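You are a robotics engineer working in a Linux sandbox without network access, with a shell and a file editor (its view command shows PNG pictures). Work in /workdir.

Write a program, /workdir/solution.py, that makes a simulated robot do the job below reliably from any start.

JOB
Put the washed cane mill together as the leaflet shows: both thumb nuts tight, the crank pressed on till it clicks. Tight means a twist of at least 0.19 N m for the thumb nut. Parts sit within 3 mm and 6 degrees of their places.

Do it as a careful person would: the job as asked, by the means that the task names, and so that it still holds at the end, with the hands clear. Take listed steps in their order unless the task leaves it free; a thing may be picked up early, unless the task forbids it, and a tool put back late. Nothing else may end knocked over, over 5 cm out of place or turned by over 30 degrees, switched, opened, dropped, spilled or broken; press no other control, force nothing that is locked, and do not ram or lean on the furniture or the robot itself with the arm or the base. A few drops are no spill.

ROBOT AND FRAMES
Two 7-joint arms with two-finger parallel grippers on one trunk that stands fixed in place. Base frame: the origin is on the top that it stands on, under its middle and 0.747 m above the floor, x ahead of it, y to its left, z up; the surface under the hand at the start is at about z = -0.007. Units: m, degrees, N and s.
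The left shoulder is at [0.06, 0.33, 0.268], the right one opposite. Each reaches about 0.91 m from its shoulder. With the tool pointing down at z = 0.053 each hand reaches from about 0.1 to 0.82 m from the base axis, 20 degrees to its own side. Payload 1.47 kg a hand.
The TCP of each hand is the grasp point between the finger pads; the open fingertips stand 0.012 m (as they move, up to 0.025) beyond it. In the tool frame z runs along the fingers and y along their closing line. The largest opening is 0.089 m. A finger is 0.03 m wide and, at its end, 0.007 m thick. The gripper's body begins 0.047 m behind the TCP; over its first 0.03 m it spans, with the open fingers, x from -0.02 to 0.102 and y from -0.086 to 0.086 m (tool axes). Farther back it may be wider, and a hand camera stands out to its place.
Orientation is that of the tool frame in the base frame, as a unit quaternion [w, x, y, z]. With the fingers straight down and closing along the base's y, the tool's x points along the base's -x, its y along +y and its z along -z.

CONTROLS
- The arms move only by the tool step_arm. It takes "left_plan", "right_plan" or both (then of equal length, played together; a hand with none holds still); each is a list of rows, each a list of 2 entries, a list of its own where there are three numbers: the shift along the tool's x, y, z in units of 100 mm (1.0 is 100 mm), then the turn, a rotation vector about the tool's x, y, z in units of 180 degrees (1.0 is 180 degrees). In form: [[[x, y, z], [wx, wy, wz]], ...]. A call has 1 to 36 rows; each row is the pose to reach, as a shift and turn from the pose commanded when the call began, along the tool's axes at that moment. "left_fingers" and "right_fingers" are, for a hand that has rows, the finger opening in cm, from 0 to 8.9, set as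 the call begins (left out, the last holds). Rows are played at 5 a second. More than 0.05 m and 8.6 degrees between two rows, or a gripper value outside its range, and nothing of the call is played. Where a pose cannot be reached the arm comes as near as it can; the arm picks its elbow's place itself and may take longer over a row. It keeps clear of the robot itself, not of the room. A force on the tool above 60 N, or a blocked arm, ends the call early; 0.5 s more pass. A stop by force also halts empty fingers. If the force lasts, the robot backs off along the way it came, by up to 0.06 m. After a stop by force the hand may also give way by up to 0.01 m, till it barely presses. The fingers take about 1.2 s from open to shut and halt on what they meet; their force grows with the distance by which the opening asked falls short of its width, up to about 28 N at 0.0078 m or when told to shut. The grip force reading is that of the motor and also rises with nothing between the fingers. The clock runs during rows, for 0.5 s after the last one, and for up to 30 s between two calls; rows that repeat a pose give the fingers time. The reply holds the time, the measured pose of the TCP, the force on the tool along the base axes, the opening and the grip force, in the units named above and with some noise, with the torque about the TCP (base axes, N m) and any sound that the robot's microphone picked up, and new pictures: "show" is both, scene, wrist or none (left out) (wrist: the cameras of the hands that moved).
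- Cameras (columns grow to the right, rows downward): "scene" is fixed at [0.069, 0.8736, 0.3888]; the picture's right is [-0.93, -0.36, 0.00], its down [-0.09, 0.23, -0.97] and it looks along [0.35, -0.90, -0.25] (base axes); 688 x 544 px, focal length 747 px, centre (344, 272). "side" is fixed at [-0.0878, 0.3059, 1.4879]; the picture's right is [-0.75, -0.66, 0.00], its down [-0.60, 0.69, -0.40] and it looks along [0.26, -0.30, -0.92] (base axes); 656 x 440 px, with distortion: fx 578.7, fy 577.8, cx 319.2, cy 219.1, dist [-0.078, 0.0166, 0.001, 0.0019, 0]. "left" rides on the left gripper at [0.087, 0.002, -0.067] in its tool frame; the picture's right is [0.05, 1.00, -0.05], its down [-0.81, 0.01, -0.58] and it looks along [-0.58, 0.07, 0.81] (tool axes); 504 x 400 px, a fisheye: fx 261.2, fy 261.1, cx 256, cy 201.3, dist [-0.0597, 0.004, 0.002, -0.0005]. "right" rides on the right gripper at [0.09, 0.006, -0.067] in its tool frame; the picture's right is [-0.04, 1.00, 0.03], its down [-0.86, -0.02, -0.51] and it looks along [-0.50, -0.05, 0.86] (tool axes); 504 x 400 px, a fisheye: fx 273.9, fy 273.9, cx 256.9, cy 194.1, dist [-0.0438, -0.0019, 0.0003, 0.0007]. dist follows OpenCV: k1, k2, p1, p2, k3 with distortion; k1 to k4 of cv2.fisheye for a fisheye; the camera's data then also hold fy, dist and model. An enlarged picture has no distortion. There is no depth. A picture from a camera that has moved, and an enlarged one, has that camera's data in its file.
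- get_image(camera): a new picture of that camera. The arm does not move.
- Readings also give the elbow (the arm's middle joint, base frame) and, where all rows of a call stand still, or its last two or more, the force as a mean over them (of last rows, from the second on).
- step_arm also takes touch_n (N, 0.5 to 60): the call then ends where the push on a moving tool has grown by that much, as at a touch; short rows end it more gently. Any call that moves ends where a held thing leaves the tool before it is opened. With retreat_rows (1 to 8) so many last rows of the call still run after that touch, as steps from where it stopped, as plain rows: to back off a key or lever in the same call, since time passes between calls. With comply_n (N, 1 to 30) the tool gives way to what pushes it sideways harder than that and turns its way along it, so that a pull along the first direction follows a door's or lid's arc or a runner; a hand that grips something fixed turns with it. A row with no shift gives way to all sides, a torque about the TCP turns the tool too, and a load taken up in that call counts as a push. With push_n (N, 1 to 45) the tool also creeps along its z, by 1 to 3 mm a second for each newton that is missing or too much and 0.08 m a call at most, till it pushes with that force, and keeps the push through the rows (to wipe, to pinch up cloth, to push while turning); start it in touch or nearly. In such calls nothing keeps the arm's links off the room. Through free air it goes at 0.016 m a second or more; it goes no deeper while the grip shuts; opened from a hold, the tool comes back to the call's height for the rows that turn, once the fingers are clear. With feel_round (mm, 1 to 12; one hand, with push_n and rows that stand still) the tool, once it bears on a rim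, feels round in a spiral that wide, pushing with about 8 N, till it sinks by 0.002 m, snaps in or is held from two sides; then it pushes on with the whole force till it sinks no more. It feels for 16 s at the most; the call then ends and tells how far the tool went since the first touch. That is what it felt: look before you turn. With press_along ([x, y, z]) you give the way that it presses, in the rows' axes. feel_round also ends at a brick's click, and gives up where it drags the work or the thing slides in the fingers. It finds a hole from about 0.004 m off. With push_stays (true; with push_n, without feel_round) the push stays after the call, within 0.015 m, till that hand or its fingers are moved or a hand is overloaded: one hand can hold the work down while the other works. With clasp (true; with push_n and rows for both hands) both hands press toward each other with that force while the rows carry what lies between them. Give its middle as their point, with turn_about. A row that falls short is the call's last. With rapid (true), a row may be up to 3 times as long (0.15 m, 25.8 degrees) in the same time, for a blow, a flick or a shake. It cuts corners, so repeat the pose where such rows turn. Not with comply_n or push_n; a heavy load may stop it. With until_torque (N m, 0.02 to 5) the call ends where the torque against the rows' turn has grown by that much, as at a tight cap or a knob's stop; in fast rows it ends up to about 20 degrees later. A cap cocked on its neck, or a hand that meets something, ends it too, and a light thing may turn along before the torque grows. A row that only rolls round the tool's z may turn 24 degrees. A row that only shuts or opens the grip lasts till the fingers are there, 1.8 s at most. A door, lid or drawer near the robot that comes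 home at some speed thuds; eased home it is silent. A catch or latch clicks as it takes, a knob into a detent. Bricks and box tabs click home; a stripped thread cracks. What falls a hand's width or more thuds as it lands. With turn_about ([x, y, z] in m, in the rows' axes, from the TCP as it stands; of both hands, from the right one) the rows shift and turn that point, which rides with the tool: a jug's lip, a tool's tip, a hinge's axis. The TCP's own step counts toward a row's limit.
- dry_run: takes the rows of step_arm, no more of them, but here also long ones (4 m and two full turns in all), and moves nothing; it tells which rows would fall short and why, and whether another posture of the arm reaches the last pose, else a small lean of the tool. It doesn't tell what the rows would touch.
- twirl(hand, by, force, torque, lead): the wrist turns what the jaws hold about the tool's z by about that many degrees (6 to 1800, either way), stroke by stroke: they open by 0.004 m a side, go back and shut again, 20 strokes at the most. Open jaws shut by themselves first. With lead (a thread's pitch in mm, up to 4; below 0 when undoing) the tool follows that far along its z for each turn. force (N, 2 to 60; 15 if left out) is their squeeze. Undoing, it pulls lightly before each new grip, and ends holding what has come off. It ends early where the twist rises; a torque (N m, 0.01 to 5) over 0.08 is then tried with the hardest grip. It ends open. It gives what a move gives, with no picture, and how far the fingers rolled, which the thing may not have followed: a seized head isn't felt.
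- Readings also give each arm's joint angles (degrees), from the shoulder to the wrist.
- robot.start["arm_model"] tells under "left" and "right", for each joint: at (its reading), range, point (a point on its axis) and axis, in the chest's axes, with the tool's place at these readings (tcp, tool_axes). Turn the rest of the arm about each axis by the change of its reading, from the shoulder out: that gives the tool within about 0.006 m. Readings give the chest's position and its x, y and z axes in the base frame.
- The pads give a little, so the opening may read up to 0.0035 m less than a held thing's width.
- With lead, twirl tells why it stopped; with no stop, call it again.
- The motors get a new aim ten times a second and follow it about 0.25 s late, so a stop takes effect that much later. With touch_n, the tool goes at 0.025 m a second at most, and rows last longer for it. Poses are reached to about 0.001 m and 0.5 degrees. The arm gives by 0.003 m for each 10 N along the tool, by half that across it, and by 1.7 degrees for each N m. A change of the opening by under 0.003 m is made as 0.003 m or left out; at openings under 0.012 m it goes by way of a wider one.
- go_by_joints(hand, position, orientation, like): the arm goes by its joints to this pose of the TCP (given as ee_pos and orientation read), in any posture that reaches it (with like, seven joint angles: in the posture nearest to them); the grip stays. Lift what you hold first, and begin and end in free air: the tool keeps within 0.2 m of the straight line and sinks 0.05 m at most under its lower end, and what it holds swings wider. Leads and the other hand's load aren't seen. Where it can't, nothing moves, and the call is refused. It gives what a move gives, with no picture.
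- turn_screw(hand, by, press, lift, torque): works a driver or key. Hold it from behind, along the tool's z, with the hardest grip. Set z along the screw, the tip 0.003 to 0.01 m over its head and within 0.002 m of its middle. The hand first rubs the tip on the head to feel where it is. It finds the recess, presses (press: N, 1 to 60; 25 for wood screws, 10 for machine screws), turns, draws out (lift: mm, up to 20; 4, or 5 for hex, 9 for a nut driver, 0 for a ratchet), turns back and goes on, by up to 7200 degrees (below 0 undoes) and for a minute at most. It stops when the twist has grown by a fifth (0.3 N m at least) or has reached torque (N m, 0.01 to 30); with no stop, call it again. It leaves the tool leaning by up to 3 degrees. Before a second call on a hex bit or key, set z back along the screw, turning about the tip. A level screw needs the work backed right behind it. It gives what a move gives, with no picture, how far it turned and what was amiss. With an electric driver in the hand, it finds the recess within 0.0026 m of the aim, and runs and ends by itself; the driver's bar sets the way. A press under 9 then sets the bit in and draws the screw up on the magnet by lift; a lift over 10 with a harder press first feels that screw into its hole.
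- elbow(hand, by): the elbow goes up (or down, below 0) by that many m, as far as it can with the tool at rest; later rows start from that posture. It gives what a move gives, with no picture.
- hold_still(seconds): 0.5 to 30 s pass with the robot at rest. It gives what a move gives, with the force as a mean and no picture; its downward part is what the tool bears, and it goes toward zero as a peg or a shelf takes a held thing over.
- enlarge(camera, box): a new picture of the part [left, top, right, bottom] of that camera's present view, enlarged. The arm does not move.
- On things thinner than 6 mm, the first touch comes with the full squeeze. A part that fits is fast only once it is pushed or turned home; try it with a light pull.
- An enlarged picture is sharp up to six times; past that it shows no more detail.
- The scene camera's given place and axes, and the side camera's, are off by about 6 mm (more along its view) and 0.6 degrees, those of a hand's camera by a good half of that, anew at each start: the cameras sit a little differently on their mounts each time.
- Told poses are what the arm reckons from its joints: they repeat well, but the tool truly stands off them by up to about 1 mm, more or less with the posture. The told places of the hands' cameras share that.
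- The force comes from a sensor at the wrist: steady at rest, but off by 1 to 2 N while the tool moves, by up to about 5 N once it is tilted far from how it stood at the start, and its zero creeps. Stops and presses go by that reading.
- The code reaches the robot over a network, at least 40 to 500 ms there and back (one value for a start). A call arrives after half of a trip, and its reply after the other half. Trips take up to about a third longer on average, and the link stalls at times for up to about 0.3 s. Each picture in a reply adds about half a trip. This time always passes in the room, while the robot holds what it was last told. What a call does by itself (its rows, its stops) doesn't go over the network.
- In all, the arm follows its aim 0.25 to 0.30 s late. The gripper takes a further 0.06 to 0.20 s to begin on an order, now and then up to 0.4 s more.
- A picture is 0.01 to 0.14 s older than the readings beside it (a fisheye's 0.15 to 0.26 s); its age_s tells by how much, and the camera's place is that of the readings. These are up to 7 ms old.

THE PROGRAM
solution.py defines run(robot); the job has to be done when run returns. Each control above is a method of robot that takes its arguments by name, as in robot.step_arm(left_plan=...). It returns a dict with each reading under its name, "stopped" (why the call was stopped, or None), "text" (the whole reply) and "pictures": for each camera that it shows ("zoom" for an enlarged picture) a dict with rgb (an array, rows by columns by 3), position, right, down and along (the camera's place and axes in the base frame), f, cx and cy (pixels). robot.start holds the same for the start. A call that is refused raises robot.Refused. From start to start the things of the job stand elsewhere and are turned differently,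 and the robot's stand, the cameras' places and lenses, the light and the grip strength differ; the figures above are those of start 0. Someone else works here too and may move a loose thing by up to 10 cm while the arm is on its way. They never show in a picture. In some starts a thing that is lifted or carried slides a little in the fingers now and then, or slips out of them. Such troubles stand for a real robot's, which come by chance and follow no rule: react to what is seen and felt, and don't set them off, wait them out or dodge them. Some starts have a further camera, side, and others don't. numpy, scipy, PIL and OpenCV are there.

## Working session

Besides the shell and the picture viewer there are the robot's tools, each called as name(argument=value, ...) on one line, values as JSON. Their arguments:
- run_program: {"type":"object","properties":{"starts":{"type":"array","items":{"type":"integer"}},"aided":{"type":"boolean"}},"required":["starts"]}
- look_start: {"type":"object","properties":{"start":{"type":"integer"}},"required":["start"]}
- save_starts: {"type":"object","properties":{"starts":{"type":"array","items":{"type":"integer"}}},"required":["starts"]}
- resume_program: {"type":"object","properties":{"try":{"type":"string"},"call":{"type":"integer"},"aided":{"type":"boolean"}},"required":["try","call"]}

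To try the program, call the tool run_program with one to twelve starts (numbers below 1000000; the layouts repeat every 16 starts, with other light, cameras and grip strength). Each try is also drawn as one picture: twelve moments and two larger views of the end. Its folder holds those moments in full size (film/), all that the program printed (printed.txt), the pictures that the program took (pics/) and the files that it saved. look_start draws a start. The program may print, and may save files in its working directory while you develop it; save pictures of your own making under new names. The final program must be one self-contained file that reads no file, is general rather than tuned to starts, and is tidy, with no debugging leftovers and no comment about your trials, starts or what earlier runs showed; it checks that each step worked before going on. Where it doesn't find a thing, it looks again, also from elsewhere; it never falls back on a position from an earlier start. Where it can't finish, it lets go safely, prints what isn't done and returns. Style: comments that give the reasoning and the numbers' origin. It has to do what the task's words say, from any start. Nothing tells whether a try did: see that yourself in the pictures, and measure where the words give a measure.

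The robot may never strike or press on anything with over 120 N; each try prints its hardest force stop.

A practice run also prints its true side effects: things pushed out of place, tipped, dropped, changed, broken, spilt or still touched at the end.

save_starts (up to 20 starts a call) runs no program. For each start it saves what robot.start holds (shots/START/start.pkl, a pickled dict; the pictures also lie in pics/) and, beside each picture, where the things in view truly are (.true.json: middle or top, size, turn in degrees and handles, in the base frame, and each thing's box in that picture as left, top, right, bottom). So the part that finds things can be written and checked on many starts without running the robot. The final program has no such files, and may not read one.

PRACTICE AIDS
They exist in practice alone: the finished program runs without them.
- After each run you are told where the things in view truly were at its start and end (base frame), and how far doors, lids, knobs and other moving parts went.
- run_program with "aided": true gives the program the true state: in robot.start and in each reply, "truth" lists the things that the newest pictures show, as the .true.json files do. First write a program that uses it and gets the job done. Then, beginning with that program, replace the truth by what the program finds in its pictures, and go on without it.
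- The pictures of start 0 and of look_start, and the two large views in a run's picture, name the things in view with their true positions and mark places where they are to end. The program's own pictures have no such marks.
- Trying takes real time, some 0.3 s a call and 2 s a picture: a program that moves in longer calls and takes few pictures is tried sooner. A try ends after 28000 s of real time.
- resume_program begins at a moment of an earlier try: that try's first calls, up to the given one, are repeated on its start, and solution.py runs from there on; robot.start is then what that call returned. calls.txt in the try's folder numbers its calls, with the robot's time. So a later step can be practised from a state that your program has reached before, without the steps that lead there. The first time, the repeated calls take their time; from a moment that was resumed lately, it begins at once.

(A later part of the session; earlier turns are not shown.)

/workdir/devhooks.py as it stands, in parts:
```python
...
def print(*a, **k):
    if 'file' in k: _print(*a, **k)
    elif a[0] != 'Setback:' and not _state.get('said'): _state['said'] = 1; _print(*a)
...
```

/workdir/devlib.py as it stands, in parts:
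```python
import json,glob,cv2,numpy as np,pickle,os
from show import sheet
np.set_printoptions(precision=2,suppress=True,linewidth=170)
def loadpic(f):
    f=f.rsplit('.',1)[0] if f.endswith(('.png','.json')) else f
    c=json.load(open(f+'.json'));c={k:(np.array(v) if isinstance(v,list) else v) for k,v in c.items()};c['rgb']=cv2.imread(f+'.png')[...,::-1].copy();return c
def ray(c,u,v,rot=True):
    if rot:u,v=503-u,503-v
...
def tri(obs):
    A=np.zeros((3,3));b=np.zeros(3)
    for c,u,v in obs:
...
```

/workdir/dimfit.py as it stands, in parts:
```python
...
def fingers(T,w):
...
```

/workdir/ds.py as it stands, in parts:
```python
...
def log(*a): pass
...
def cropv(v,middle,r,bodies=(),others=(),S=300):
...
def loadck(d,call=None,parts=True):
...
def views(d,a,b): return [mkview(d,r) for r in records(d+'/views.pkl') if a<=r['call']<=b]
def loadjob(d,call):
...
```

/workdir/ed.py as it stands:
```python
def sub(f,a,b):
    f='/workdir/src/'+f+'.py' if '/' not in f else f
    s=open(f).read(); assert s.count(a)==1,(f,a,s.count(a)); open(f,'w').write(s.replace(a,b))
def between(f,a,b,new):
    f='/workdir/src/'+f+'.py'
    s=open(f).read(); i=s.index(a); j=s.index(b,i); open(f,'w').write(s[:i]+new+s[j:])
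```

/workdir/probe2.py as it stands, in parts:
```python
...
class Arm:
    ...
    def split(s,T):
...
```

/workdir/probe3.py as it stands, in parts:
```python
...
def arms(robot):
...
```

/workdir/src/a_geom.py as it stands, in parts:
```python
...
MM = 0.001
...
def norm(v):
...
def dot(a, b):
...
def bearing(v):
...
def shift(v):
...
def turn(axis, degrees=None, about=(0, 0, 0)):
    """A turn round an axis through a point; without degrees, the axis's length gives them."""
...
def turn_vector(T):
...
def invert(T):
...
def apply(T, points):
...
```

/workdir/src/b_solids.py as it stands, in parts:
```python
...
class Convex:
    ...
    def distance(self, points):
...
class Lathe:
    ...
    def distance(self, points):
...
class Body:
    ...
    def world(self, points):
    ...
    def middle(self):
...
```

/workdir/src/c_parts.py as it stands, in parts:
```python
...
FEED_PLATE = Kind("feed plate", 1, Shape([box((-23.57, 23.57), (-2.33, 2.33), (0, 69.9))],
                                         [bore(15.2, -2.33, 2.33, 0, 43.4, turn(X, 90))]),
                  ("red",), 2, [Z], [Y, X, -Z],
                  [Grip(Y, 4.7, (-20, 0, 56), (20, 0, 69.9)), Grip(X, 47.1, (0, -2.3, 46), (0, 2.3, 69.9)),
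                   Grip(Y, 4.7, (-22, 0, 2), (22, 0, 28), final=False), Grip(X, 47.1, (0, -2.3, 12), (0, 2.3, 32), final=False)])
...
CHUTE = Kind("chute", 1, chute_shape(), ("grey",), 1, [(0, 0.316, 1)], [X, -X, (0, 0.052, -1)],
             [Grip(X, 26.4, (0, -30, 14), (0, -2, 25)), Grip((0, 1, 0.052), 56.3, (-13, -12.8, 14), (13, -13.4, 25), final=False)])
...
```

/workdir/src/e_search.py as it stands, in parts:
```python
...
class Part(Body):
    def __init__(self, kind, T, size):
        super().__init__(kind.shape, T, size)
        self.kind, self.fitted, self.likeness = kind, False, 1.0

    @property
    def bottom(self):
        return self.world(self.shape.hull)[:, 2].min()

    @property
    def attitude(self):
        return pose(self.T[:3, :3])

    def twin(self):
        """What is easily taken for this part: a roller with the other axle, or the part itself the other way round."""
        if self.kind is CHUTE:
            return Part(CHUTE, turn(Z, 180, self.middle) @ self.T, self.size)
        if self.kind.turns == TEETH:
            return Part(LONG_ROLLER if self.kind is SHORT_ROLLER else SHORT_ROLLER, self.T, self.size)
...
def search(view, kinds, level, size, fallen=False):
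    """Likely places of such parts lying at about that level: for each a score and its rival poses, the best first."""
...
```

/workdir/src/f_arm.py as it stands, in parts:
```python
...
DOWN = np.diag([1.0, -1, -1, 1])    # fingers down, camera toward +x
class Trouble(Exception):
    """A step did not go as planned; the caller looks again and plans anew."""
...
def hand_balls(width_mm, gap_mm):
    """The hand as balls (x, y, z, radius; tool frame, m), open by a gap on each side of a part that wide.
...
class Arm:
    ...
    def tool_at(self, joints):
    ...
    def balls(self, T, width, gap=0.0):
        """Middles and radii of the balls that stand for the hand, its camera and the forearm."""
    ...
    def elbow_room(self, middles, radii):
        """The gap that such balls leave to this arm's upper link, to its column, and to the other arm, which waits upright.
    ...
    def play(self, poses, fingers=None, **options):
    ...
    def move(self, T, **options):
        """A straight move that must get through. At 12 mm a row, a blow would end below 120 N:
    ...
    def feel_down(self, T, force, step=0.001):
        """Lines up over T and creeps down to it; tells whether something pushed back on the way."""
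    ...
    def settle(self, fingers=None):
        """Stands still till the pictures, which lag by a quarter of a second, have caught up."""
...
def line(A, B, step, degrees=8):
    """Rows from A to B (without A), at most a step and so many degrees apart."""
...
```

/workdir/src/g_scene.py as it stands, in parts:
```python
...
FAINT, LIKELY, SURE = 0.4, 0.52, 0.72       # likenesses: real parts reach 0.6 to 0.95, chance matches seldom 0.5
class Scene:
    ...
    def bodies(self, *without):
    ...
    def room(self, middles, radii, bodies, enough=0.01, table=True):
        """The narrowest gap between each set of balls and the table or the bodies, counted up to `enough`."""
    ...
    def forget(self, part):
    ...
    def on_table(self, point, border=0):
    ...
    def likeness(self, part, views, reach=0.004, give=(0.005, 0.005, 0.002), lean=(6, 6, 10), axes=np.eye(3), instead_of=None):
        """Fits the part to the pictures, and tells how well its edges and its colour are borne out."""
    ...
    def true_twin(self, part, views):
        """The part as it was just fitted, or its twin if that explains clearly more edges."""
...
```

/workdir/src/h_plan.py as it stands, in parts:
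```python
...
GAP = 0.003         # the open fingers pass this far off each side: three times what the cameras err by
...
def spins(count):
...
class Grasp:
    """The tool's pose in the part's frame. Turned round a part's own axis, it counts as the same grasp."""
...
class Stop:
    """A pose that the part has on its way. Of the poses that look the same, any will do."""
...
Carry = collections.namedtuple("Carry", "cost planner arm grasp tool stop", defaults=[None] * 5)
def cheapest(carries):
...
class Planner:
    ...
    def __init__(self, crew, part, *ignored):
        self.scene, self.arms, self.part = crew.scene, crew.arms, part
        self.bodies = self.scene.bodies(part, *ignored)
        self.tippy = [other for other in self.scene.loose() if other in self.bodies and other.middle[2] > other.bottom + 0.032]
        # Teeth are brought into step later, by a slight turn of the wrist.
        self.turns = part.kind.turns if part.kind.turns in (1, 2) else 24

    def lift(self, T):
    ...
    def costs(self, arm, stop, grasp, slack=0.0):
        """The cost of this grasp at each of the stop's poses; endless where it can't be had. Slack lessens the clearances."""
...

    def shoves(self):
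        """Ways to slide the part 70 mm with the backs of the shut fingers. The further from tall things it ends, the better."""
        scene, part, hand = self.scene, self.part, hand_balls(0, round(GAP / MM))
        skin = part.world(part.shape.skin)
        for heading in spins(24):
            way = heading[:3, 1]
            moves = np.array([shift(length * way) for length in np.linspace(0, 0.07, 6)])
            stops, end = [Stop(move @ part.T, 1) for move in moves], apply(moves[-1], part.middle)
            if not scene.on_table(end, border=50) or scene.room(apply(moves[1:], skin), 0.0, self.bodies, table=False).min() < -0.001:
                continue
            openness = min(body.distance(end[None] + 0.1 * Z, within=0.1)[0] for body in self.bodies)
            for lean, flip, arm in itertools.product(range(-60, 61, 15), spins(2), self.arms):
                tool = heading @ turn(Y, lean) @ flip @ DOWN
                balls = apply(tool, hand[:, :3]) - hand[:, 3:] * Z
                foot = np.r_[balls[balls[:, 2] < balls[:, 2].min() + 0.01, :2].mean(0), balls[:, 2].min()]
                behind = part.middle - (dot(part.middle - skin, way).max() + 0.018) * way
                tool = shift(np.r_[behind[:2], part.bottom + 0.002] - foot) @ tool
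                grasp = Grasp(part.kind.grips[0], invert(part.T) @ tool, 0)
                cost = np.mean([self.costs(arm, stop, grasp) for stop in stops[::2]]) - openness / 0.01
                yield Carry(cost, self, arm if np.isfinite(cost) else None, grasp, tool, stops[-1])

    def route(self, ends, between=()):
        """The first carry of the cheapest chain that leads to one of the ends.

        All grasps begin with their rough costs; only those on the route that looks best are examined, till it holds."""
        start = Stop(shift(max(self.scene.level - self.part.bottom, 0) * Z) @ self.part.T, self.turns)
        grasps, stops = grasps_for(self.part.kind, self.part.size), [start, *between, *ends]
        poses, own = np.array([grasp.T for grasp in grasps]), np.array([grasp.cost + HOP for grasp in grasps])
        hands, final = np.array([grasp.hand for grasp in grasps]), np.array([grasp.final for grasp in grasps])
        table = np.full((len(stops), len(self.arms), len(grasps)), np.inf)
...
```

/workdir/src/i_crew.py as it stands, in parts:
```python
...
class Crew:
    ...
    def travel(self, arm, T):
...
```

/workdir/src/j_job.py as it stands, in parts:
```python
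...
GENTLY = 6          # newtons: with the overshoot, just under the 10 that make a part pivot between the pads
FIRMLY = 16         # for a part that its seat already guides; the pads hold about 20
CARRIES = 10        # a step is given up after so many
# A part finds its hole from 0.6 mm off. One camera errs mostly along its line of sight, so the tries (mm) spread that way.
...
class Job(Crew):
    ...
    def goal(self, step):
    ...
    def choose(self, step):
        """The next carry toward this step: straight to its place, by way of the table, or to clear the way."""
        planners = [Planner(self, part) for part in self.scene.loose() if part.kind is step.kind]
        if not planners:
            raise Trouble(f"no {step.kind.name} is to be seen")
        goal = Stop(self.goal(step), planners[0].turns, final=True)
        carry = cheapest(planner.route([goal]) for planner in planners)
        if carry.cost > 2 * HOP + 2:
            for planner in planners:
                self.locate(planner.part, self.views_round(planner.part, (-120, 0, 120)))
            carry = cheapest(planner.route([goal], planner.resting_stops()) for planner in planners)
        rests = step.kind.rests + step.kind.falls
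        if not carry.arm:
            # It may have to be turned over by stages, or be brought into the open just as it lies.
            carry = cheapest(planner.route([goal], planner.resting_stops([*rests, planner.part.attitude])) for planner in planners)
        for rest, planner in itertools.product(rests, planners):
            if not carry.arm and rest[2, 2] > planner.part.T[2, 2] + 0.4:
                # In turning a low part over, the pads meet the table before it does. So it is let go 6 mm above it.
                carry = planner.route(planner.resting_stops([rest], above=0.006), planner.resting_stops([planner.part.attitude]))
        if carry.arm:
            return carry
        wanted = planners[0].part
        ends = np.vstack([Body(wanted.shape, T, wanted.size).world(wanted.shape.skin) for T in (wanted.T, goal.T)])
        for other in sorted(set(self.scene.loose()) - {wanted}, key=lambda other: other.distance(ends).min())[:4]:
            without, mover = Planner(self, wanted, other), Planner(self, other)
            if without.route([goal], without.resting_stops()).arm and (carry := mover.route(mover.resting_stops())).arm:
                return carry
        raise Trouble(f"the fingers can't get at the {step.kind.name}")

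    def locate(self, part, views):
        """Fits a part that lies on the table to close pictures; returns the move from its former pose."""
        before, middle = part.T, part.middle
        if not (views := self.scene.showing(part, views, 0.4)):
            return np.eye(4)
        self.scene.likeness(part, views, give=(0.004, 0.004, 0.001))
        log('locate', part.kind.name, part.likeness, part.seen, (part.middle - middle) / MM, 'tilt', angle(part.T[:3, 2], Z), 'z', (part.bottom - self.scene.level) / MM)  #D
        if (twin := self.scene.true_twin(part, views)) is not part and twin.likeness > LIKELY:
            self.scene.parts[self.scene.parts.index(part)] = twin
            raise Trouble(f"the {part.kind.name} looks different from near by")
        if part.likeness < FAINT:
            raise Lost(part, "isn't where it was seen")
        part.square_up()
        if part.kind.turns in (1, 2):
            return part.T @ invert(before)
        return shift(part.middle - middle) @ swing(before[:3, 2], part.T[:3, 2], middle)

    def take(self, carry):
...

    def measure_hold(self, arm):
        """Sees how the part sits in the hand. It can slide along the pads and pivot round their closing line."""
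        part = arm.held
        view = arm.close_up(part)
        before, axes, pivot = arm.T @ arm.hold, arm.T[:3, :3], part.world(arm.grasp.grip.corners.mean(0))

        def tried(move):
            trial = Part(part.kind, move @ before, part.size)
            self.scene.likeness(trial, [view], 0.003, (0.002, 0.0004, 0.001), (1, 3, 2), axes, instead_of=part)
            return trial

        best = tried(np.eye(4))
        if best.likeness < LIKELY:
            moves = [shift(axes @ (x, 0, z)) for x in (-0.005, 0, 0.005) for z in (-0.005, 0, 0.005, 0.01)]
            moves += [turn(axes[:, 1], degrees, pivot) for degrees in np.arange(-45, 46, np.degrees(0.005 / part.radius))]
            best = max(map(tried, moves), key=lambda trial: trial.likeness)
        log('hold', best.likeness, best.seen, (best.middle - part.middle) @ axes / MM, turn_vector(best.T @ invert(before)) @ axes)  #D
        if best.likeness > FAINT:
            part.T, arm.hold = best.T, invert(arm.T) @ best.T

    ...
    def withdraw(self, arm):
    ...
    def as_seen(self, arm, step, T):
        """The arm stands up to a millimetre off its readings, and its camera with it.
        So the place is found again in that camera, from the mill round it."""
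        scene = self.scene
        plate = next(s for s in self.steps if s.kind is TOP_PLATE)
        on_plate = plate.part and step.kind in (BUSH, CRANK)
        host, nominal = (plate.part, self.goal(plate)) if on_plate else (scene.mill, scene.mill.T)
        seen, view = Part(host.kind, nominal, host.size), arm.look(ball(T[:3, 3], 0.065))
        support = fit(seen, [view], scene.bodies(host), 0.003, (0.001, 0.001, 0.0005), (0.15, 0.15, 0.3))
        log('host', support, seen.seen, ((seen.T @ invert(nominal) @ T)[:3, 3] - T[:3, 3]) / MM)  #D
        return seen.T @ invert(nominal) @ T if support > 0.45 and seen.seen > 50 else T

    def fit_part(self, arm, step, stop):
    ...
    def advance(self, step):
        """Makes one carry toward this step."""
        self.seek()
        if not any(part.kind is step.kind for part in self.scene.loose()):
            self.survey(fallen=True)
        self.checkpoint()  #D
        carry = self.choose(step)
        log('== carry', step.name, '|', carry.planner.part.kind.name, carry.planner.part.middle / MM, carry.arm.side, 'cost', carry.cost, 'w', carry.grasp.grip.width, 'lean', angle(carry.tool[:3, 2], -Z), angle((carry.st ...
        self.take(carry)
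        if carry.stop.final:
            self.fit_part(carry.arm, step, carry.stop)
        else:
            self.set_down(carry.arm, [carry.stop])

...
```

```bash
cd /workdir && export OPENBLAS_NUM_THREADS=1 && cat > t_cv2.py <<'E'
from ds import *
import re
np.set_printoptions(precision=1,suppress=True,linewidth=200)
for d in ('033_start12','033_start6','033_start9','033_start0'):
    d='runs/'+d
    c=int([re.search(r' c(\d+) ',l)[1] for l in open(d+'/log.txt') if 'sits chute' in l][-1])
    job,step=loadjob(d,c-1);sc=job.scene;v=views(d,c,c)[0];G=job.goal(step)
    old=[p for p in sc.parts if p.kind is CHUTE][0]
    print(d)
    for dy in (-3,-1.5,0,1.5,3):
        p=Part(CHUTE,G@shift((0,dy*MM,0)),sc.mill.size)
        sc.likeness(p,[v],0.002,(0.002,0.002,0.001),(2,2,2),instead_of=old)
        print('  ',dy,(invert(G)@p.T)[:3,3]/MM,turn_vector(invert(G)@p.T),round(p.likeness,2),round(p.evidence,1))
E
python3 t_cv2.py
```

```text
runs/033_start12
   -3 [ 0.6 -0.9  0.6] [ 2.6  0.1 -0.1] 0.81 139
   -1.5 [ 0.7 -1.   0.6] [ 1.3 -0.1 -0.2] 0.89 157
   0 [ 0.8 -0.6  0.2] [ 0.3 -0.4 -0.2] 0.91 169
   1.5 [0.6 0.2 0.1] [ 0.2  0.2 -0.2] 0.92 160
   3 [0.7 0.4 0.5] [-1.1 -0.1 -0.2] 0.76 146
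runs/033_start6
   -3 [ 0.5 -0.7  0.3] [ 1.3  0.2 -0.1] 0.85 144
   -1.5 [ 0.5 -0.7  0.3] [ 1.3  0.2 -0. ] 0.83 138
   0 [ 0.7 -0.9  0.4] [-0.1 -0.3 -0.3] 0.93 172
   1.5 [ 0.6 -1.   0.1] [-0.5  0.1 -0.2] 0.89 148
   3 [ 0.3 -0.3  0. ] [-0.7  0.7 -0.2] 0.72 142
runs/033_start9
   -3 [-0.1 -1.3  0.4] [ 0.7 -0.4 -0.1] 0.86 152
   -1.5 [-0.1 -1.2  0.3] [-0.4 -0.5 -0.1] 0.91 166
   0 [ 0.  -0.9  0.1] [-0.2 -0.6 -0.1] 0.92 170
   1.5 [-0.2 -0.2 -0.4] [-0.5 -0.1 -0.4] 0.79 143
   3 [-0.   2.1 -0.4] [-0.4 -0.4 -0.2] 0.3 67
runs/033_start0
   -3 [-0.1 -3.1 -0.2] [-0.4  0.9 -0.1] 0.38 67
   -1.5 [ 0.2 -0.1  0.3] [ 1.3  0.3 -0.1] 0.9 163
   0 [ 0.3 -0.   0.2] [ 0.1 -0.1 -0.1] 0.94 175
   1.5 [-0.2  0.1  0.1] [ 0.2  1.1 -0.1] 0.93 160
   3 [ 0.   0.5 -0. ] [-0.4  0.6 -0.1] 0.74 146
```

```bash
cd /workdir && for n in 12 6 9 0 5; do echo $n; awk '/carry chute/{f=1} /carry top plate/{f=0} f' runs/033_start$n/log.txt | grep  "host\|hold\|locate" | cut -d']' -f2- | cut -c1-100 | awk '/locate/{l=$0} /hold/&&h++<3{if(h==1)print l; print} /host/&&k++<2'; done
```

```text
12
 locate chute 0.72 190 [-0.11 -0.89 -0.25] tilt 9.6 z 1.04
 hold 0.8 107 [-0.9   0.42  1.41] [ 0.11  0.54 -0.24]
 hold 0.84 102 [-0.22 -0.06  0.23] [-0.07 -0.33 -0.12]
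 hold 0.83 103 [-0.11 -0.25  0.41] [ 0.08 -0.01  0.6 ]
 host 0.56 137 [1.31 0.6  0.12]
 host 0.53 133 [ 1.25  0.46 -0.04]
6
 locate chute 0.95 170 [-0.26 -1.25 -0.91] tilt 17.34 z 0.66
 hold 0.84 75 [-0.09 -0.2   0.17] [-0.12  0.81 -0.86]
 hold 0.79 74 [ 2.06 -0.32 -0.08] [-0.59  1.16 -0.8 ]
 hold 0.58 80 [ 0.57 -0.02 -0.28] [-0.01 -0.22  0.83]
 host 0.58 142 [ 1.26 -0.19  0.61]
 host 0.49 141 [ 1.18 -0.37  0.4 ]
9
 locate chute 0.73 177 [-0.57 -0.29 -0.17] tilt 9.65 z 0.23
 hold 0.6 98 [-0.5   0.11  0.34] [-0.06  0.56 -0.31]
 hold 0.72 98 [-0.71 -0.23  0.08] [0.07 0.12 0.54]
 hold 0.6 93 [ 0.25 -0.18 -0.25] [0.17 0.4  0.1 ]
 host 0.62 152 [ 1.59  0.15 -0.09]
 host 0.65 154 [ 1.48  0.05 -0.11]
0
 locate chute 0.75 211 [ 0.51  0.21 -0.86] tilt 18.54 z 0.5
 hold 0.71 116 [ 0.7  -0.08 -0.12] [ 0.08 -0.55 -0.5 ]
 hold 0.54 117 [ 1.95 -0.25  1.23] [-0.78 -2.1  -0.35]
 hold 0.77 125 [ 2.06 -0.14 -0.65] [-0.74 -1.92  0.34]
 host 0.48 135 [0.25 0.15 0.25]
 host 0.46 127 [0.26 0.27 0.05]
5
 locate chute 0.83 196 [-0.72 -0.02 -0.2 ] tilt 18.43 z -0.18
 hold 0.89 108 [-0.16 -0.23  0.32] [0.57 0.24 0.38]
 hold 0.67 108 [-0.52 -0.15  0.02] [-0.1   0.97 -0.27]
 hold 0.68 110 [ 0.37  0.15 -0.61] [-0.3   0.44  0.14]
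 host 0.51 133 [0.48 0.21 0.24]
 host 0.51 136 [ 0.19  0.13 -0.07]
```

```bash
cd /workdir && export OPENBLAS_NUM_THREADS=1 && cat > t_host.py <<'E'
from ds import *
import re
np.set_printoptions(precision=2,suppress=True,linewidth=200)
R=collections.defaultdict(list);ims=[]
for d in sum((sorted(glob.glob(f'runs/{r}_start*')) for r in sys.argv[1:]),[]):
    try: M=loadck(d).mill
    except Exception: continue
    name=None;h=None
    for l in open(d+'/log.txt'):
        if m:=re.search(r'== carry (.*?)( \(.*?\))? \|',l): name=m[1];first=True
        if m:=re.search(r'c(\d+) cpu\d+\] host ([\d.]+) (\d+) \[([^\]]*)\]',l):
            h=np.r_[np.array(m[4].split(),float)@M.T[:3,:3],float(m[2]),int(m[3])]
            if first and 'chute' in name and d[5:] in('033_start12','033_start6','033_start0'):
                c=int(m[1]);job,step=loadjob(d,c);v=views(d,c,c)[0];sc=job.scene
                ims.append(cropv(v,job.goal(step)[:3,3],0.075,[sc.mill],sc.bodies(),560)[::-1,::-1])
            first=False
        if (m:=re.search(r'sits (.*?) ([\d.]+) \d+ \[([^\]]*)\] ([\d.]+)',l)) and h is not None:
            v=np.array(m[3].split(),float)@M.T[:3,:3]
            R[name].append(np.r_[h,v+h[:3]*(h[3]>0.45 and h[4]>50)]);h=None
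for k,v in R.items(): v=np.array(v);print(f'{k[:18]:18}',len(v),'host,sup,n,abs',v.mean(0),'sd',v.std(0)[[0,1,2,5,6,7]])
if ims: cv2.imwrite('v/a.png',np.hstack(ims)[...,::-1])
E
python3 t_host.py 026 029 033
```

```text
bush in the base   84 host,sup,n,abs [  0.02   0.47   0.4    0.71 316.25  -0.04   0.3    0.09] sd [0.38 0.51 0.56 0.49 0.52 0.33]
long-axle roller i 28 host,sup,n,abs [  0.19   0.47   0.35   0.75 186.71   0.1    0.21  -0.42] sd [0.39 0.28 0.48 0.47 0.41 0.87]
short-axle roller  54 host,sup,n,abs [ -0.02   0.37   0.24   0.74 184.04  -0.15   0.27  -0.49] sd [0.28 0.37 0.36 0.47 0.47 0.88]
feed plate in the  25 host,sup,n,abs [  0.15   0.28  -0.01   0.61 159.96   0.24  -0.69   0.63] sd [0.26 0.42 0.13 0.44 0.43 0.71]
cup in its seat    25 host,sup,n,abs [  0.11   0.23  -0.12   0.7  168.84   0.08   0.22   0.24] sd [0.43 0.44 0.32 0.5  0.48 0.36]
strainer on the cu 24 host,sup,n,abs [  0.06   0.12  -0.05   0.75 186.46  -0.27   0.26   0.48] sd [0.49 0.35 0.3  0.57 0.42 0.33]
chute in the small 23 host,sup,n,abs [ -0.02   0.44  -0.01   0.54 142.48   0.15  -0.24   0.42] sd [0.43 0.56 0.19 0.4  0.89 0.64]
top plate on the p 22 host,sup,n,abs [ 0.03  0.08  0.    0.58 30.5   0.05  0.25  0.18] sd [0.16 0.13 0.01 0.27 0.31 0.25]
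bush in the top pl 58 host,sup,n,abs [ -0.08  -0.04   0.1    0.89 133.91  -0.13   0.17   0.46] sd [0.56 0.44 0.17 0.47 0.43 0.48]
crank clicked onto 13 host,sup,n,abs [ 0.04  0.05  0.15  0.96 58.38  0.66  0.18 -1.08] sd [0.21 0.53 0.21 0.94 0.41 0.84]
```

View /workdir/v/a.png

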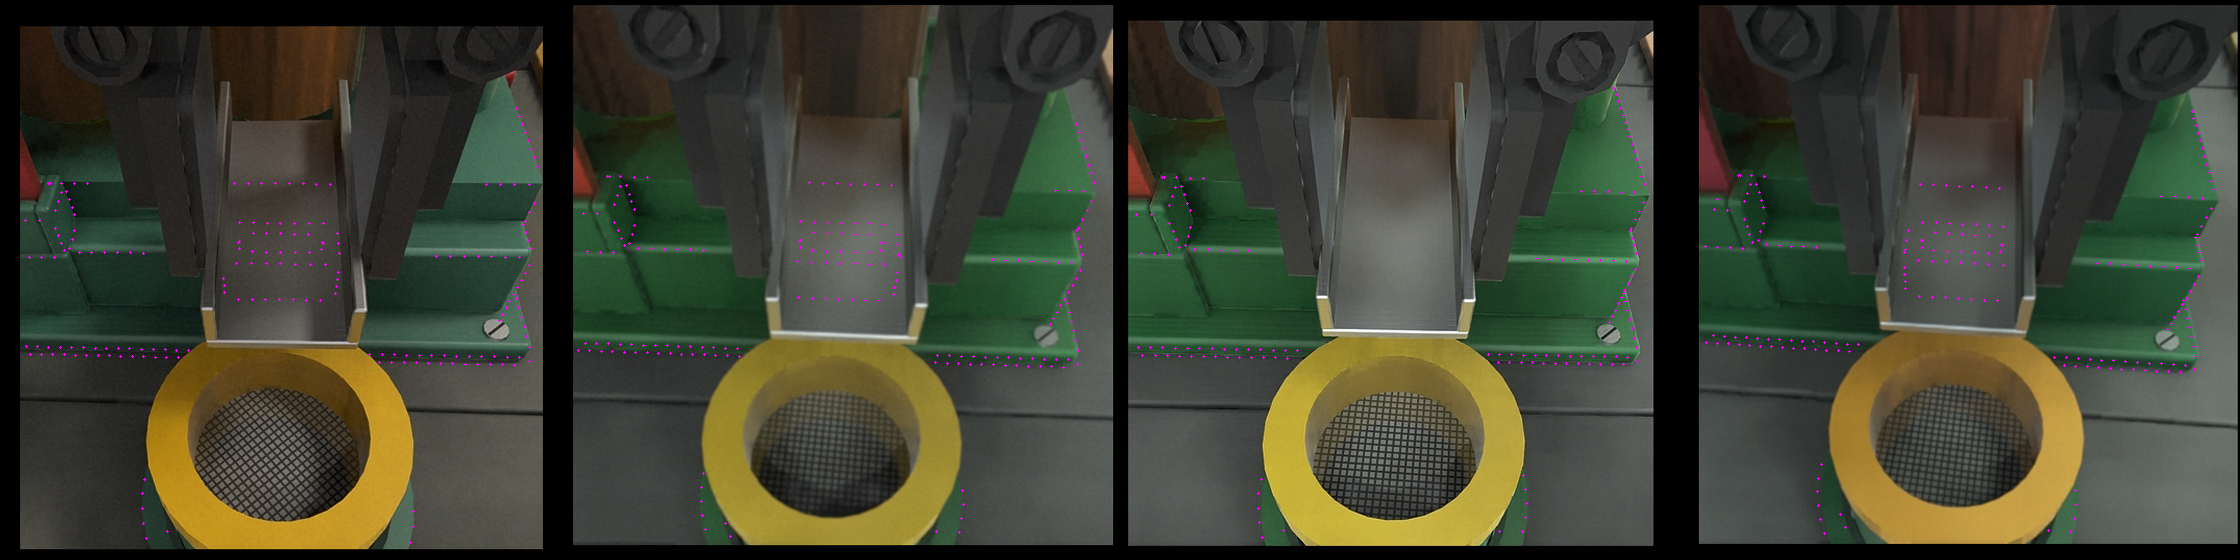

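```bash
cd /workdir && export OPENBLAS_NUM_THREADS=1 && python3 - <<'E'
from ed import *
sub('j_job','''        return seen.T @ invert(nominal) @ T if support > 0.45 and seen.seen > 50 else T
''','''        place = seen.T @ invert(nominal) @ T if support > 0.45 and seen.seen > 50 else T
        # By the slots, the edges along the mill's front are rounded and gleam: only those across it can be trusted.
        return T @ shift((invert(T) @ place)[0, 3] * X) if step.kind in (FEED_PLATE, CHUTE) else place
''')
sub('j_job','''        if (twin := self.scene.true_twin(part, views)) is not part and twin.likeness > LIKELY:
''','''        twin = part if part.bottom > self.scene.level + 0.025 else self.scene.true_twin(part, views)
        if twin is not part and twin.likeness > LIKELY:
''')
E
cat > t_col3.py <<'E'
from t_col import *
from scipy.optimize import least_squares
np.set_printoptions(precision=1,suppress=True,linewidth=200)
S=[l for l in L if l['own'] and 'body' in l['why'] and l['j'][3]<180]
for l in sorted(S,key=lambda l:l['d'][:-14].min()):
    i=np.argmin(l['d'][:-14]); m=l['mm'][i]
    print(l['a'].side[0],l['lean'],'r',round(l['r']/MM),'d',round(l['d'][i]/MM),'ball',(apply(invert(l['T']),m)/MM).round(),'z',round(m[2]/MM),'az',round(bearing(m[:2]-l['col'])),'cam',round(l['d'][-14:-6].min()/MM))
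E
python3 t_col3.py
```

```text
r 45 r 120 d 63 ball [  0. -55. -49.] z 126 az 46 cam 140
r 60 r 114 d 64 ball [ -0. -56. -49.] z 121 az -75 cam 144
r 45 r 96 d 66 ball [-15. -19.  23.] z 14 az 48 cam 183
r 30 r 102 d 69 ball [15. 19. 23.] z 22 az 49 cam 76
l 45 r 114 d 70 ball [ -0.  55. -49.] z 117 az 33 cam 162
r 60 r 149 d 70 ball [  0. -50. -72.] z 128 az -2 cam 151
l 60 r 132 d 71 ball [ -0. -55. -49.] z 120 az -17 cam 117
r 30 r 96 d 72 ball [-15. -20.  23.] z 14 az 28 cam 202
r 30 r 120 d 72 ball [  0. -56. -49.] z 95 az 52 cam 124
l 30 r 107 d 72 ball [15. 20. 23.] z 22 az -72 cam 118
l 45 r 138 d 72 ball [  0.  55. -49.] z 111 az 4 cam 125
r 60 r 106 d 73 ball [-15.  19.  23.] z 28 az 24 cam 207
l 60 r 108 d 73 ball [ 15. -20.  23.] z 82 az -62 cam 129
r 30 r 108 d 74 ball [-15. -19.  23.] z 67 az 54 cam 199
l 30 r 108 d 74 ball [-15.  20.  23.] z 22 az 33 cam 199
l 45 r 111 d 76 ball [-15.  19.  23.] z 26 az 30 cam 207
r 60 r 112 d 77 ball [ 15. -20.  23.] z 80 az -54 cam 125
r 30 r 117 d 77 ball [ -0. -55. -49.] z 96 az -27 cam 149
r 30 r 108 d 77 ball [-15.  19.  23.] z 22 az -15 cam 206
l 60 r 114 d 78 ball [-15. -20.  23.] z 77 az 37 cam 195
l 30 r 131 d 79 ball [  0. -56. -49.] z 88 az -39 cam 151
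l 30 r 114 d 79 ball [15. 20. 23.] z 22 az -2 cam 119
r 60 r 113 d 79 ball [ -3. -24.  11.] z 77 az -45 cam 178
l 30 r 113 d 79 ball [ 15. -20.  23.] z 66 az -43 cam 101
r 45 r 126 d 79 ball [  0.  56. -49.] z 82 az -18 cam 163
r 30 r 114 d 79 ball [ 15. -20.  23.] z 66 az 37 cam 116
l 45 r 120 d 80 ball [  0.  56. -49.] z 79 az 33 cam 132
r 60 r 114 d 80 ball [-3. 24. 11.] z 33 az -34 cam 177
l 45 r 108 d 81 ball [-15.  20.  23.] z 57 az -43 cam 212
l 30 r 118 d 82 ball [  0.  55. -49.] z 144 az 30 cam 148
r 45 r 118 d 82 ball [ 15. -19.  23.] z 29 az -5 cam 111
r 30 r 120 d 83 ball [ -0. -56. -49.] z 89 az 17 cam 129
l 30 r 131 d 83 ball [ -0.  56. -49.] z 81 az -21 cam 127
r 45 r 153 d 83 ball [  0. -55. -49.] z 73 az -15 cam 145
r 45 r 117 d 83 ball [ 3. 25. 11.] z 73 az 34 cam 111
l 45 r 119 d 83 ball [-15.  20.  23.] z 73 az -24 cam 204
l 60 r 136 d 83 ball [  0. -55. -49.] z 75 az 4 cam 162
r 60 r 118 d 84 ball [ -3. -24.  11.] z 75 az 27 cam 174
l 30 r 118 d 85 ball [-15.  20.  23.] z 67 az -11 cam 211
r 30 r 150 d 98 ball [  66.    0. -102.] z 166 az -78 cam 56
r 30 r 138 d 101 ball [ 19. -45. -52.] z 96 az -31 cam 79
r 30 r 132 d 104 ball [  66.    0. -102.] z 176 az 8 cam 68
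r 30 r 144 d 105 ball [  66.    0. -102.] z 131 az -37 cam 63
```

```bash
cd /workdir && export OPENBLAS_NUM_THREADS=1 && python3 - <<'E'
from ed import *
between('h_plan','    def shoves(self):','    def route(self','''    def shoves(self):
        """Ways to slide the part 70 mm with the backs of the shut fingers. The further from tall things it ends, the better."""
        scene, part, hand = self.scene, self.part, hand_balls(0, round(GAP / MM))
        skin = part.world(part.shape.skin)
        height = part.bottom + min(np.ptp(skin[:, 2]) / 3, 0.007)       # low on the part, but just over the boards
        for heading in spins(24):
            across, way = heading[:3, :2].T
            moves = np.array([shift(length * way) for length in np.linspace(0, 0.07, 7)])
            stops, end = [Stop(move @ part.T, 1) for move in moves[::2]], apply(moves[-1], part.middle)
            if not scene.on_table(end, border=50) or scene.room(apply(moves[1:], skin), 0.0, self.bodies, table=False).min() < -0.001:
                continue
            openness = min(body.distance(end[None] + 0.1 * Z, within=0.1)[0] for body in self.bodies)
            behind = part.middle - (dot(part.middle - skin, way).max() + 0.018) * way
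            for lean, flip, offset, arm in itertools.product(range(-45, 46, 15), spins(2), (0, -0.006, 0.006, -0.012, 0.012), self.arms):
                tool = heading @ turn(Y, lean) @ flip @ DOWN
                low = apply(tool, hand[:, :3]) - hand[:, 3:] * Z
                foot = np.r_[low[low[:, 2] < low[:, 2].min() + 0.01, :2].mean(0), low[:, 2].min()]
                tool = shift(np.r_[behind[:2], height] + offset * across - foot) @ tool
                grasp = Grasp(part.kind.grips[0], invert(part.T) @ tool, 0)
                cost = np.mean([self.costs(arm, stop, grasp) for stop in stops]) + (abs(offset) - openness) / 0.01
                if np.isfinite(cost):
                    yield Carry(cost, self, arm, grasp, tool, stops[-1])

''')
sub('j_job','''        if carry.arm:
            return carry
        wanted = planners[0].part
''','''        wanted = (carry.planner or planners[0]).part
        misses = sum(norm((T[:3, 3] - wanted.middle)[:2]) < 0.04 for arm in self.arms for T in arm.shunned)
        if carry.arm:
            # Where three grasps have failed, a low part is better slid to another spot.
            shove = cheapest(carry.planner.shoves() if misses >= 3 and not wanted.tippy else ())
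            return shove if shove.arm else carry
''')
sub('j_job','''                return carry
        raise Trouble(f"the fingers can't get at the {step.kind.name}")
''','''                return carry
        if (carry := cheapest(planners[0].shoves())).arm:
            return carry
        raise Trouble(f"the fingers can't get at the {step.kind.name}")
''')
sub('j_job','''    def measure_hold(self, arm):''','''    def shove(self, carry):
        part, arm = carry.planner.part, carry.arm
        self.travel(arm, shift(carry.planner.lift(part.T) * Z) @ carry.tool)
        arm.settle(0)
        arm.move(shift(np.ptp(part.world(part.shape.skin)[:, 2]) * Z) @ carry.tool)
        if not arm.feel_down(carry.tool, GENTLY, step=0.004):
            arm.play(line(arm.aim, carry.stop.T @ carry.grasp.T, 0.003), touch_n=GENTLY)
        self.scene.forget(part)
        self.withdraw(arm)

    def measure_hold(self, arm):''')
sub('j_job','''        self.take(carry)
        if carry.stop.final:
''','''        if not carry.grasp.width:
            return self.shove(carry)
        self.take(carry)
        if carry.stop.final:
''')
sub('j_job','CARRIES = 10 ','CARRIES = 14 ')
sub('e_search','''    @property
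    def attitude(self):''','''    @property
    def tippy(self):
        return self.middle[2] > self.bottom + 0.032

    @property
    def attitude(self):''')
sub('h_plan','if other in self.bodies and other.middle[2] > other.bottom + 0.032]','if other in self.bodies and other.tippy]')
E
python3 t_sh.py;  timeout 500 python3 t_all.py '[14]' '[(0,0),(-7,0)]' v
```

```text
0 0 14 14 5.347126483917236 [-105, -90, -75, 75, 90]
   -6.0 left [ 18.1 -67.6   0. ] 30.0 113.09205466346724 [ 11.7 -19.6  -0.  173.8  -2.   55.8  -1.7]
   -5.3 left [  0. -70.   0.] 30.0 115.38028335235074 [  3.7 -19.1  -0.  173.3   2.2  55.7   1.9]
   -5.0 left [ 18.1 -67.6   0. ] 30.0 107.12740007632173 [ 11.6 -21.1  -0.  174.9  -2.   56.2  -1.8]
-7 0 7 7 3.9289631843566895 [-90, -75, 75, 90]
   -4.0 left [  0. -70.   0.] 30.0 114.38740665813124 [  3.7 -19.3  -0.  173.5   2.2  55.8   1.9]
   -3.6 left [18.1 67.6  0. ] 30.0 117.4184518166383 [-21.8 -18.8  -0.  173.1  -4.1  55.6  -3.6]
   -3.1 left [ 18.1 -67.6   0. ] 30.0 106.18276246443479 [ 12.1 -21.4  -0.  175.1  -1.7  56.3  -1.5]
5 5 22 22 5.89923620223999 [-105, -90, -75, 75, 90, 105]
   -6.8 left [ 18.1 -67.6   0. ] 30.0 112.89730162796452 [ 12.7 -19.6  -0.  173.8  -1.4  55.9  -1.2]
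   -6.3 left [ 18.1 -67.6   0. ] 30.0 118.88153089547367 [ 12.7 -18.2  -0.  172.6  -1.4  55.6  -1.2]
   -6.0 left [18.1 67.6  0. ] 30.0 114.28399370331103 [-19.7 -19.4  -0.  173.6  -2.9  55.8  -2.5]
-5 -6 11 11 5.224916696548462 [-105, -90, -75, 75, 90]
   -4.7 left [  0. -70.   0.] 30.0 115.82092356967529 [  2.  -18.9  -0.  173.2   1.2  55.7   1.1]
   -4.3 left [ 18.1 -67.6   0. ] 30.0 107.34355850995809 [ 10.4 -21.2  -0.  174.9  -2.8  56.2  -2.5]
   -4.0 left [  0. -70.   0.] 30.0 109.83487801948975 [  2.1 -20.4  -0.  174.3   1.3  56.    1.1]
(14, 0, 0)
47s
  bush in the top plate (lef | bush l 12.9 t15 | bush l 6.4 t0
  bush in the top plate (rig | bush l 27.6 t35 | bush l 14.1 t40 | bush l 6.4 t0
  crank clicked onto the lon | crank l 12.8 t30 | crank l 4.7 t5
(14, -7, 0)
56s
  bush in the top plate (rig | bush l -3.7 t30 | bush l 23.3 t35 | bush l 14.1 t40 | bush l 6.4 t0
  crank clicked onto the lon | crank l 12.8 t30 | crank l 4.7 t5
```

```bash
cd /workdir && export OPENBLAS_NUM_THREADS=1 && python3 - <<'E'
from ed import *
sub('j_job','''        arm.settle(0)
        arm.move(shift(np.ptp(''','''        arm.settle(0)
        arm.shunned.append(arm.aim)
        arm.move(shift(np.ptp(''')
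E
grep -c "via 3 False" runs/033_*/log.txt | tr '\n' ' '; echo; for n in 5 6 9 0; do grep -B2 "via 3 False" runs/033_start$n/log.txt | cut -c1-150 | head -8; done
```

```text
runs/033_start0/log.txt:3 runs/033_start103/log.txt:1 runs/033_start12/log.txt:2 runs/033_start13/log.txt:4 runs/033_start14/log.txt:0 runs/033_start15/log.txt:0 runs/033_start27/log.txt:0 runs/033_start5/log.txt:4 runs/033_start6/log.txt:1 runs/033_start9/log.txt:2 
[561s c371 cpu39] home [-0.01  0.01  0.31] [-0.06  0.15 -0.14]
[561s c372 cpu39] hold 0.93 173 [0.16 0.24 0.32] [-0.02  0.29  0.01]
[561s c372 cpu40] via 3 False
--
[877s c560 cpu51] TROUBLE the bush isn't where it was seen
[898s c584 cpu65] found bush 0.52 [ 361.15 -411.11    8.5 ] tilt 85.1
[915s c587 cpu67] via 3 False
--
[13s c6 cpu2] mill 0.0 0.58 1157 [302.02  50.5    1.45] -92.5
[25s c15 cpu2] via 3 False
[12s c6 cpu2] mill 0.0 0.82 1196 [327.71 111.79   3.82] -91.56
[55s c37 cpu2] via 3 False
--
[1520s c794 cpu97] twirl the twist at the wrist rose to the torque asked for 1919.0 [-0.32  0.74 -0.59] 
[1522s c795 cpu97] home [ 0.3  -0.2   0.53] [0. 0. 0.]
[1532s c799 cpu98] via 3 False
[11s c6 cpu2] mill 0.0 0.8 1127 [ 328.37 -134.41   14.16] -99.66
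[30s c24 cpu2] via 3 False
--
[1501s c859 cpu79] home [ 1.08 -4.75 -1.65] [-0.7  -1.48  0.22]
[1501s c859 cpu79] TROUBLE the arm fell short of its aim
[1505s c862 cpu79] via 3 False
[1511s c867 cpu82] sits crank 0.72 600 [-0.12 -0.87 -0.36] 8.37
[1511s c867 cpu82] via 3 False
```

```bash
cd /workdir && export OPENBLAS_NUM_THREADS=1 && cat > t_via.py <<'E'
from ds import *
import re
np.set_printoptions(precision=0,suppress=True,linewidth=200)
for d in sorted(glob.glob(f'runs/{sys.argv[1]}_start*')):
    rep={int(l.split()[0]):l for l in open(d+'/replies.txt')}
    def J(c,side):
        c=max(k for k in rep if k<=c); return np.array(eval(re.search(side+r'_joint angles: (\[.*?\])',rep[c])[1]))
    for l in open(d+'/log.txt'):
        if 'via 3 False' in l:
            c=int(re.search(r' c(\d+) ',l)[1]); job,_=loadjob(d,max(c,min(int(os.path.basename(f)[2:-4]) for f in glob.glob(d+'/ck*'))))
            side=rep[c+1].split()[1]; arm=job.arms[side=='right']; sc=job.scene
            P=[arm.signs*J(c+i,side) for i in range(4)]; out=[]
            for a,b in itertools.pairwise(P):
                m,r=arm.balls(np.array([arm.tool_at(j) for j in np.linspace(a,b,14)]),0.06)
                B=sc.bodies(); rooms=[sc.room(m,r,[x],0.03).min() for x in B]; k=np.argmin(rooms)
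                out.append(f"el {arm.elbow_room(m,r).min()/MM:.0f} room {rooms[k]/MM:.0f}#{k}")
            print(d[9:],c,side[0],'j1',P[0][0].round(),P[3][0].round(),*out,sep=' | ')
E
python3 t_via.py 033
```

```text
start0 | 24 | l | j1 | -81.0 | -60.0 | el 46 room 7#2 | el 124 room 7#2 | el 90 room 30#0
start0 | 862 | l | j1 | -65.0 | -78.0 | el 64 room 30#0 | el 124 room 7#2 | el 15 room 7#2
start0 | 867 | l | j1 | -78.0 | -60.0 | el 15 room 5#2 | el 134 room 13#2 | el 134 room 30#0
start103 | 12 | r | j1 | 56.0 | 84.0 | el 154 room 30#0 | el 122 room 6#2 | el 24 room 7#2
start12 | 417 | r | j1 | 69.0 | 82.0 | el 49 room 30#0 | el 124 room 5#2 | el 73 room -9#2
start12 | 448 | r | j1 | 69.0 | 82.0 | el 50 room 30#0 | el 124 room 8#2 | el 75 room -9#2
start13 | 43 | l | j1 | -34.0 | -90.0 | el 154 room 30#0 | el 109 room -11#2 | el 71 room -11#2
start13 | 572 | r | j1 | 66.0 | 54.0 | el 4 room 5#2 | el 154 room 30#0 | el 150 room 30#0
start13 | 840 | r | j1 | 58.0 | 98.0 | el 129 room 30#0 | el 113 room -28#2 | el 85 room -28#2
start13 | 935 | r | j1 | 75.0 | 47.0 | el 23 room 5#2 | el 142 room 25#2 | el 72 room 30#0
start5 | 372 | l | j1 | -79.0 | -70.0 | el 26 room 8#2 | el 130 room 8#2 | el 39 room 30#0
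start5 | 587 | r | j1 | 64.0 | 89.0 | el 79 room 30#0 | el 116 room -12#2 | el 63 room -13#2
start5 | 634 | r | j1 | 64.0 | 89.0 | el 78 room 30#0 | el 116 room -12#2 | el 63 room -13#2
start5 | 891 | r | j1 | 63.0 | 87.0 | el 99 room 30#0 | el 116 room 2#2 | el 25 room -18#2
start6 | 15 | r | j1 | 67.0 | 58.0 | el 3 room 8#2 | el 154 room 30#0 | el 117 room 30#0
start9 | 37 | r | j1 | 79.0 | 68.0 | el 56 room 5#2 | el 128 room 10#2 | el 37 room 30#0
start9 | 799 | r | j1 | 60.0 | 104.0 | el 148 room 30#0 | el 114 room -37#2 | el 63 room -39#2
```

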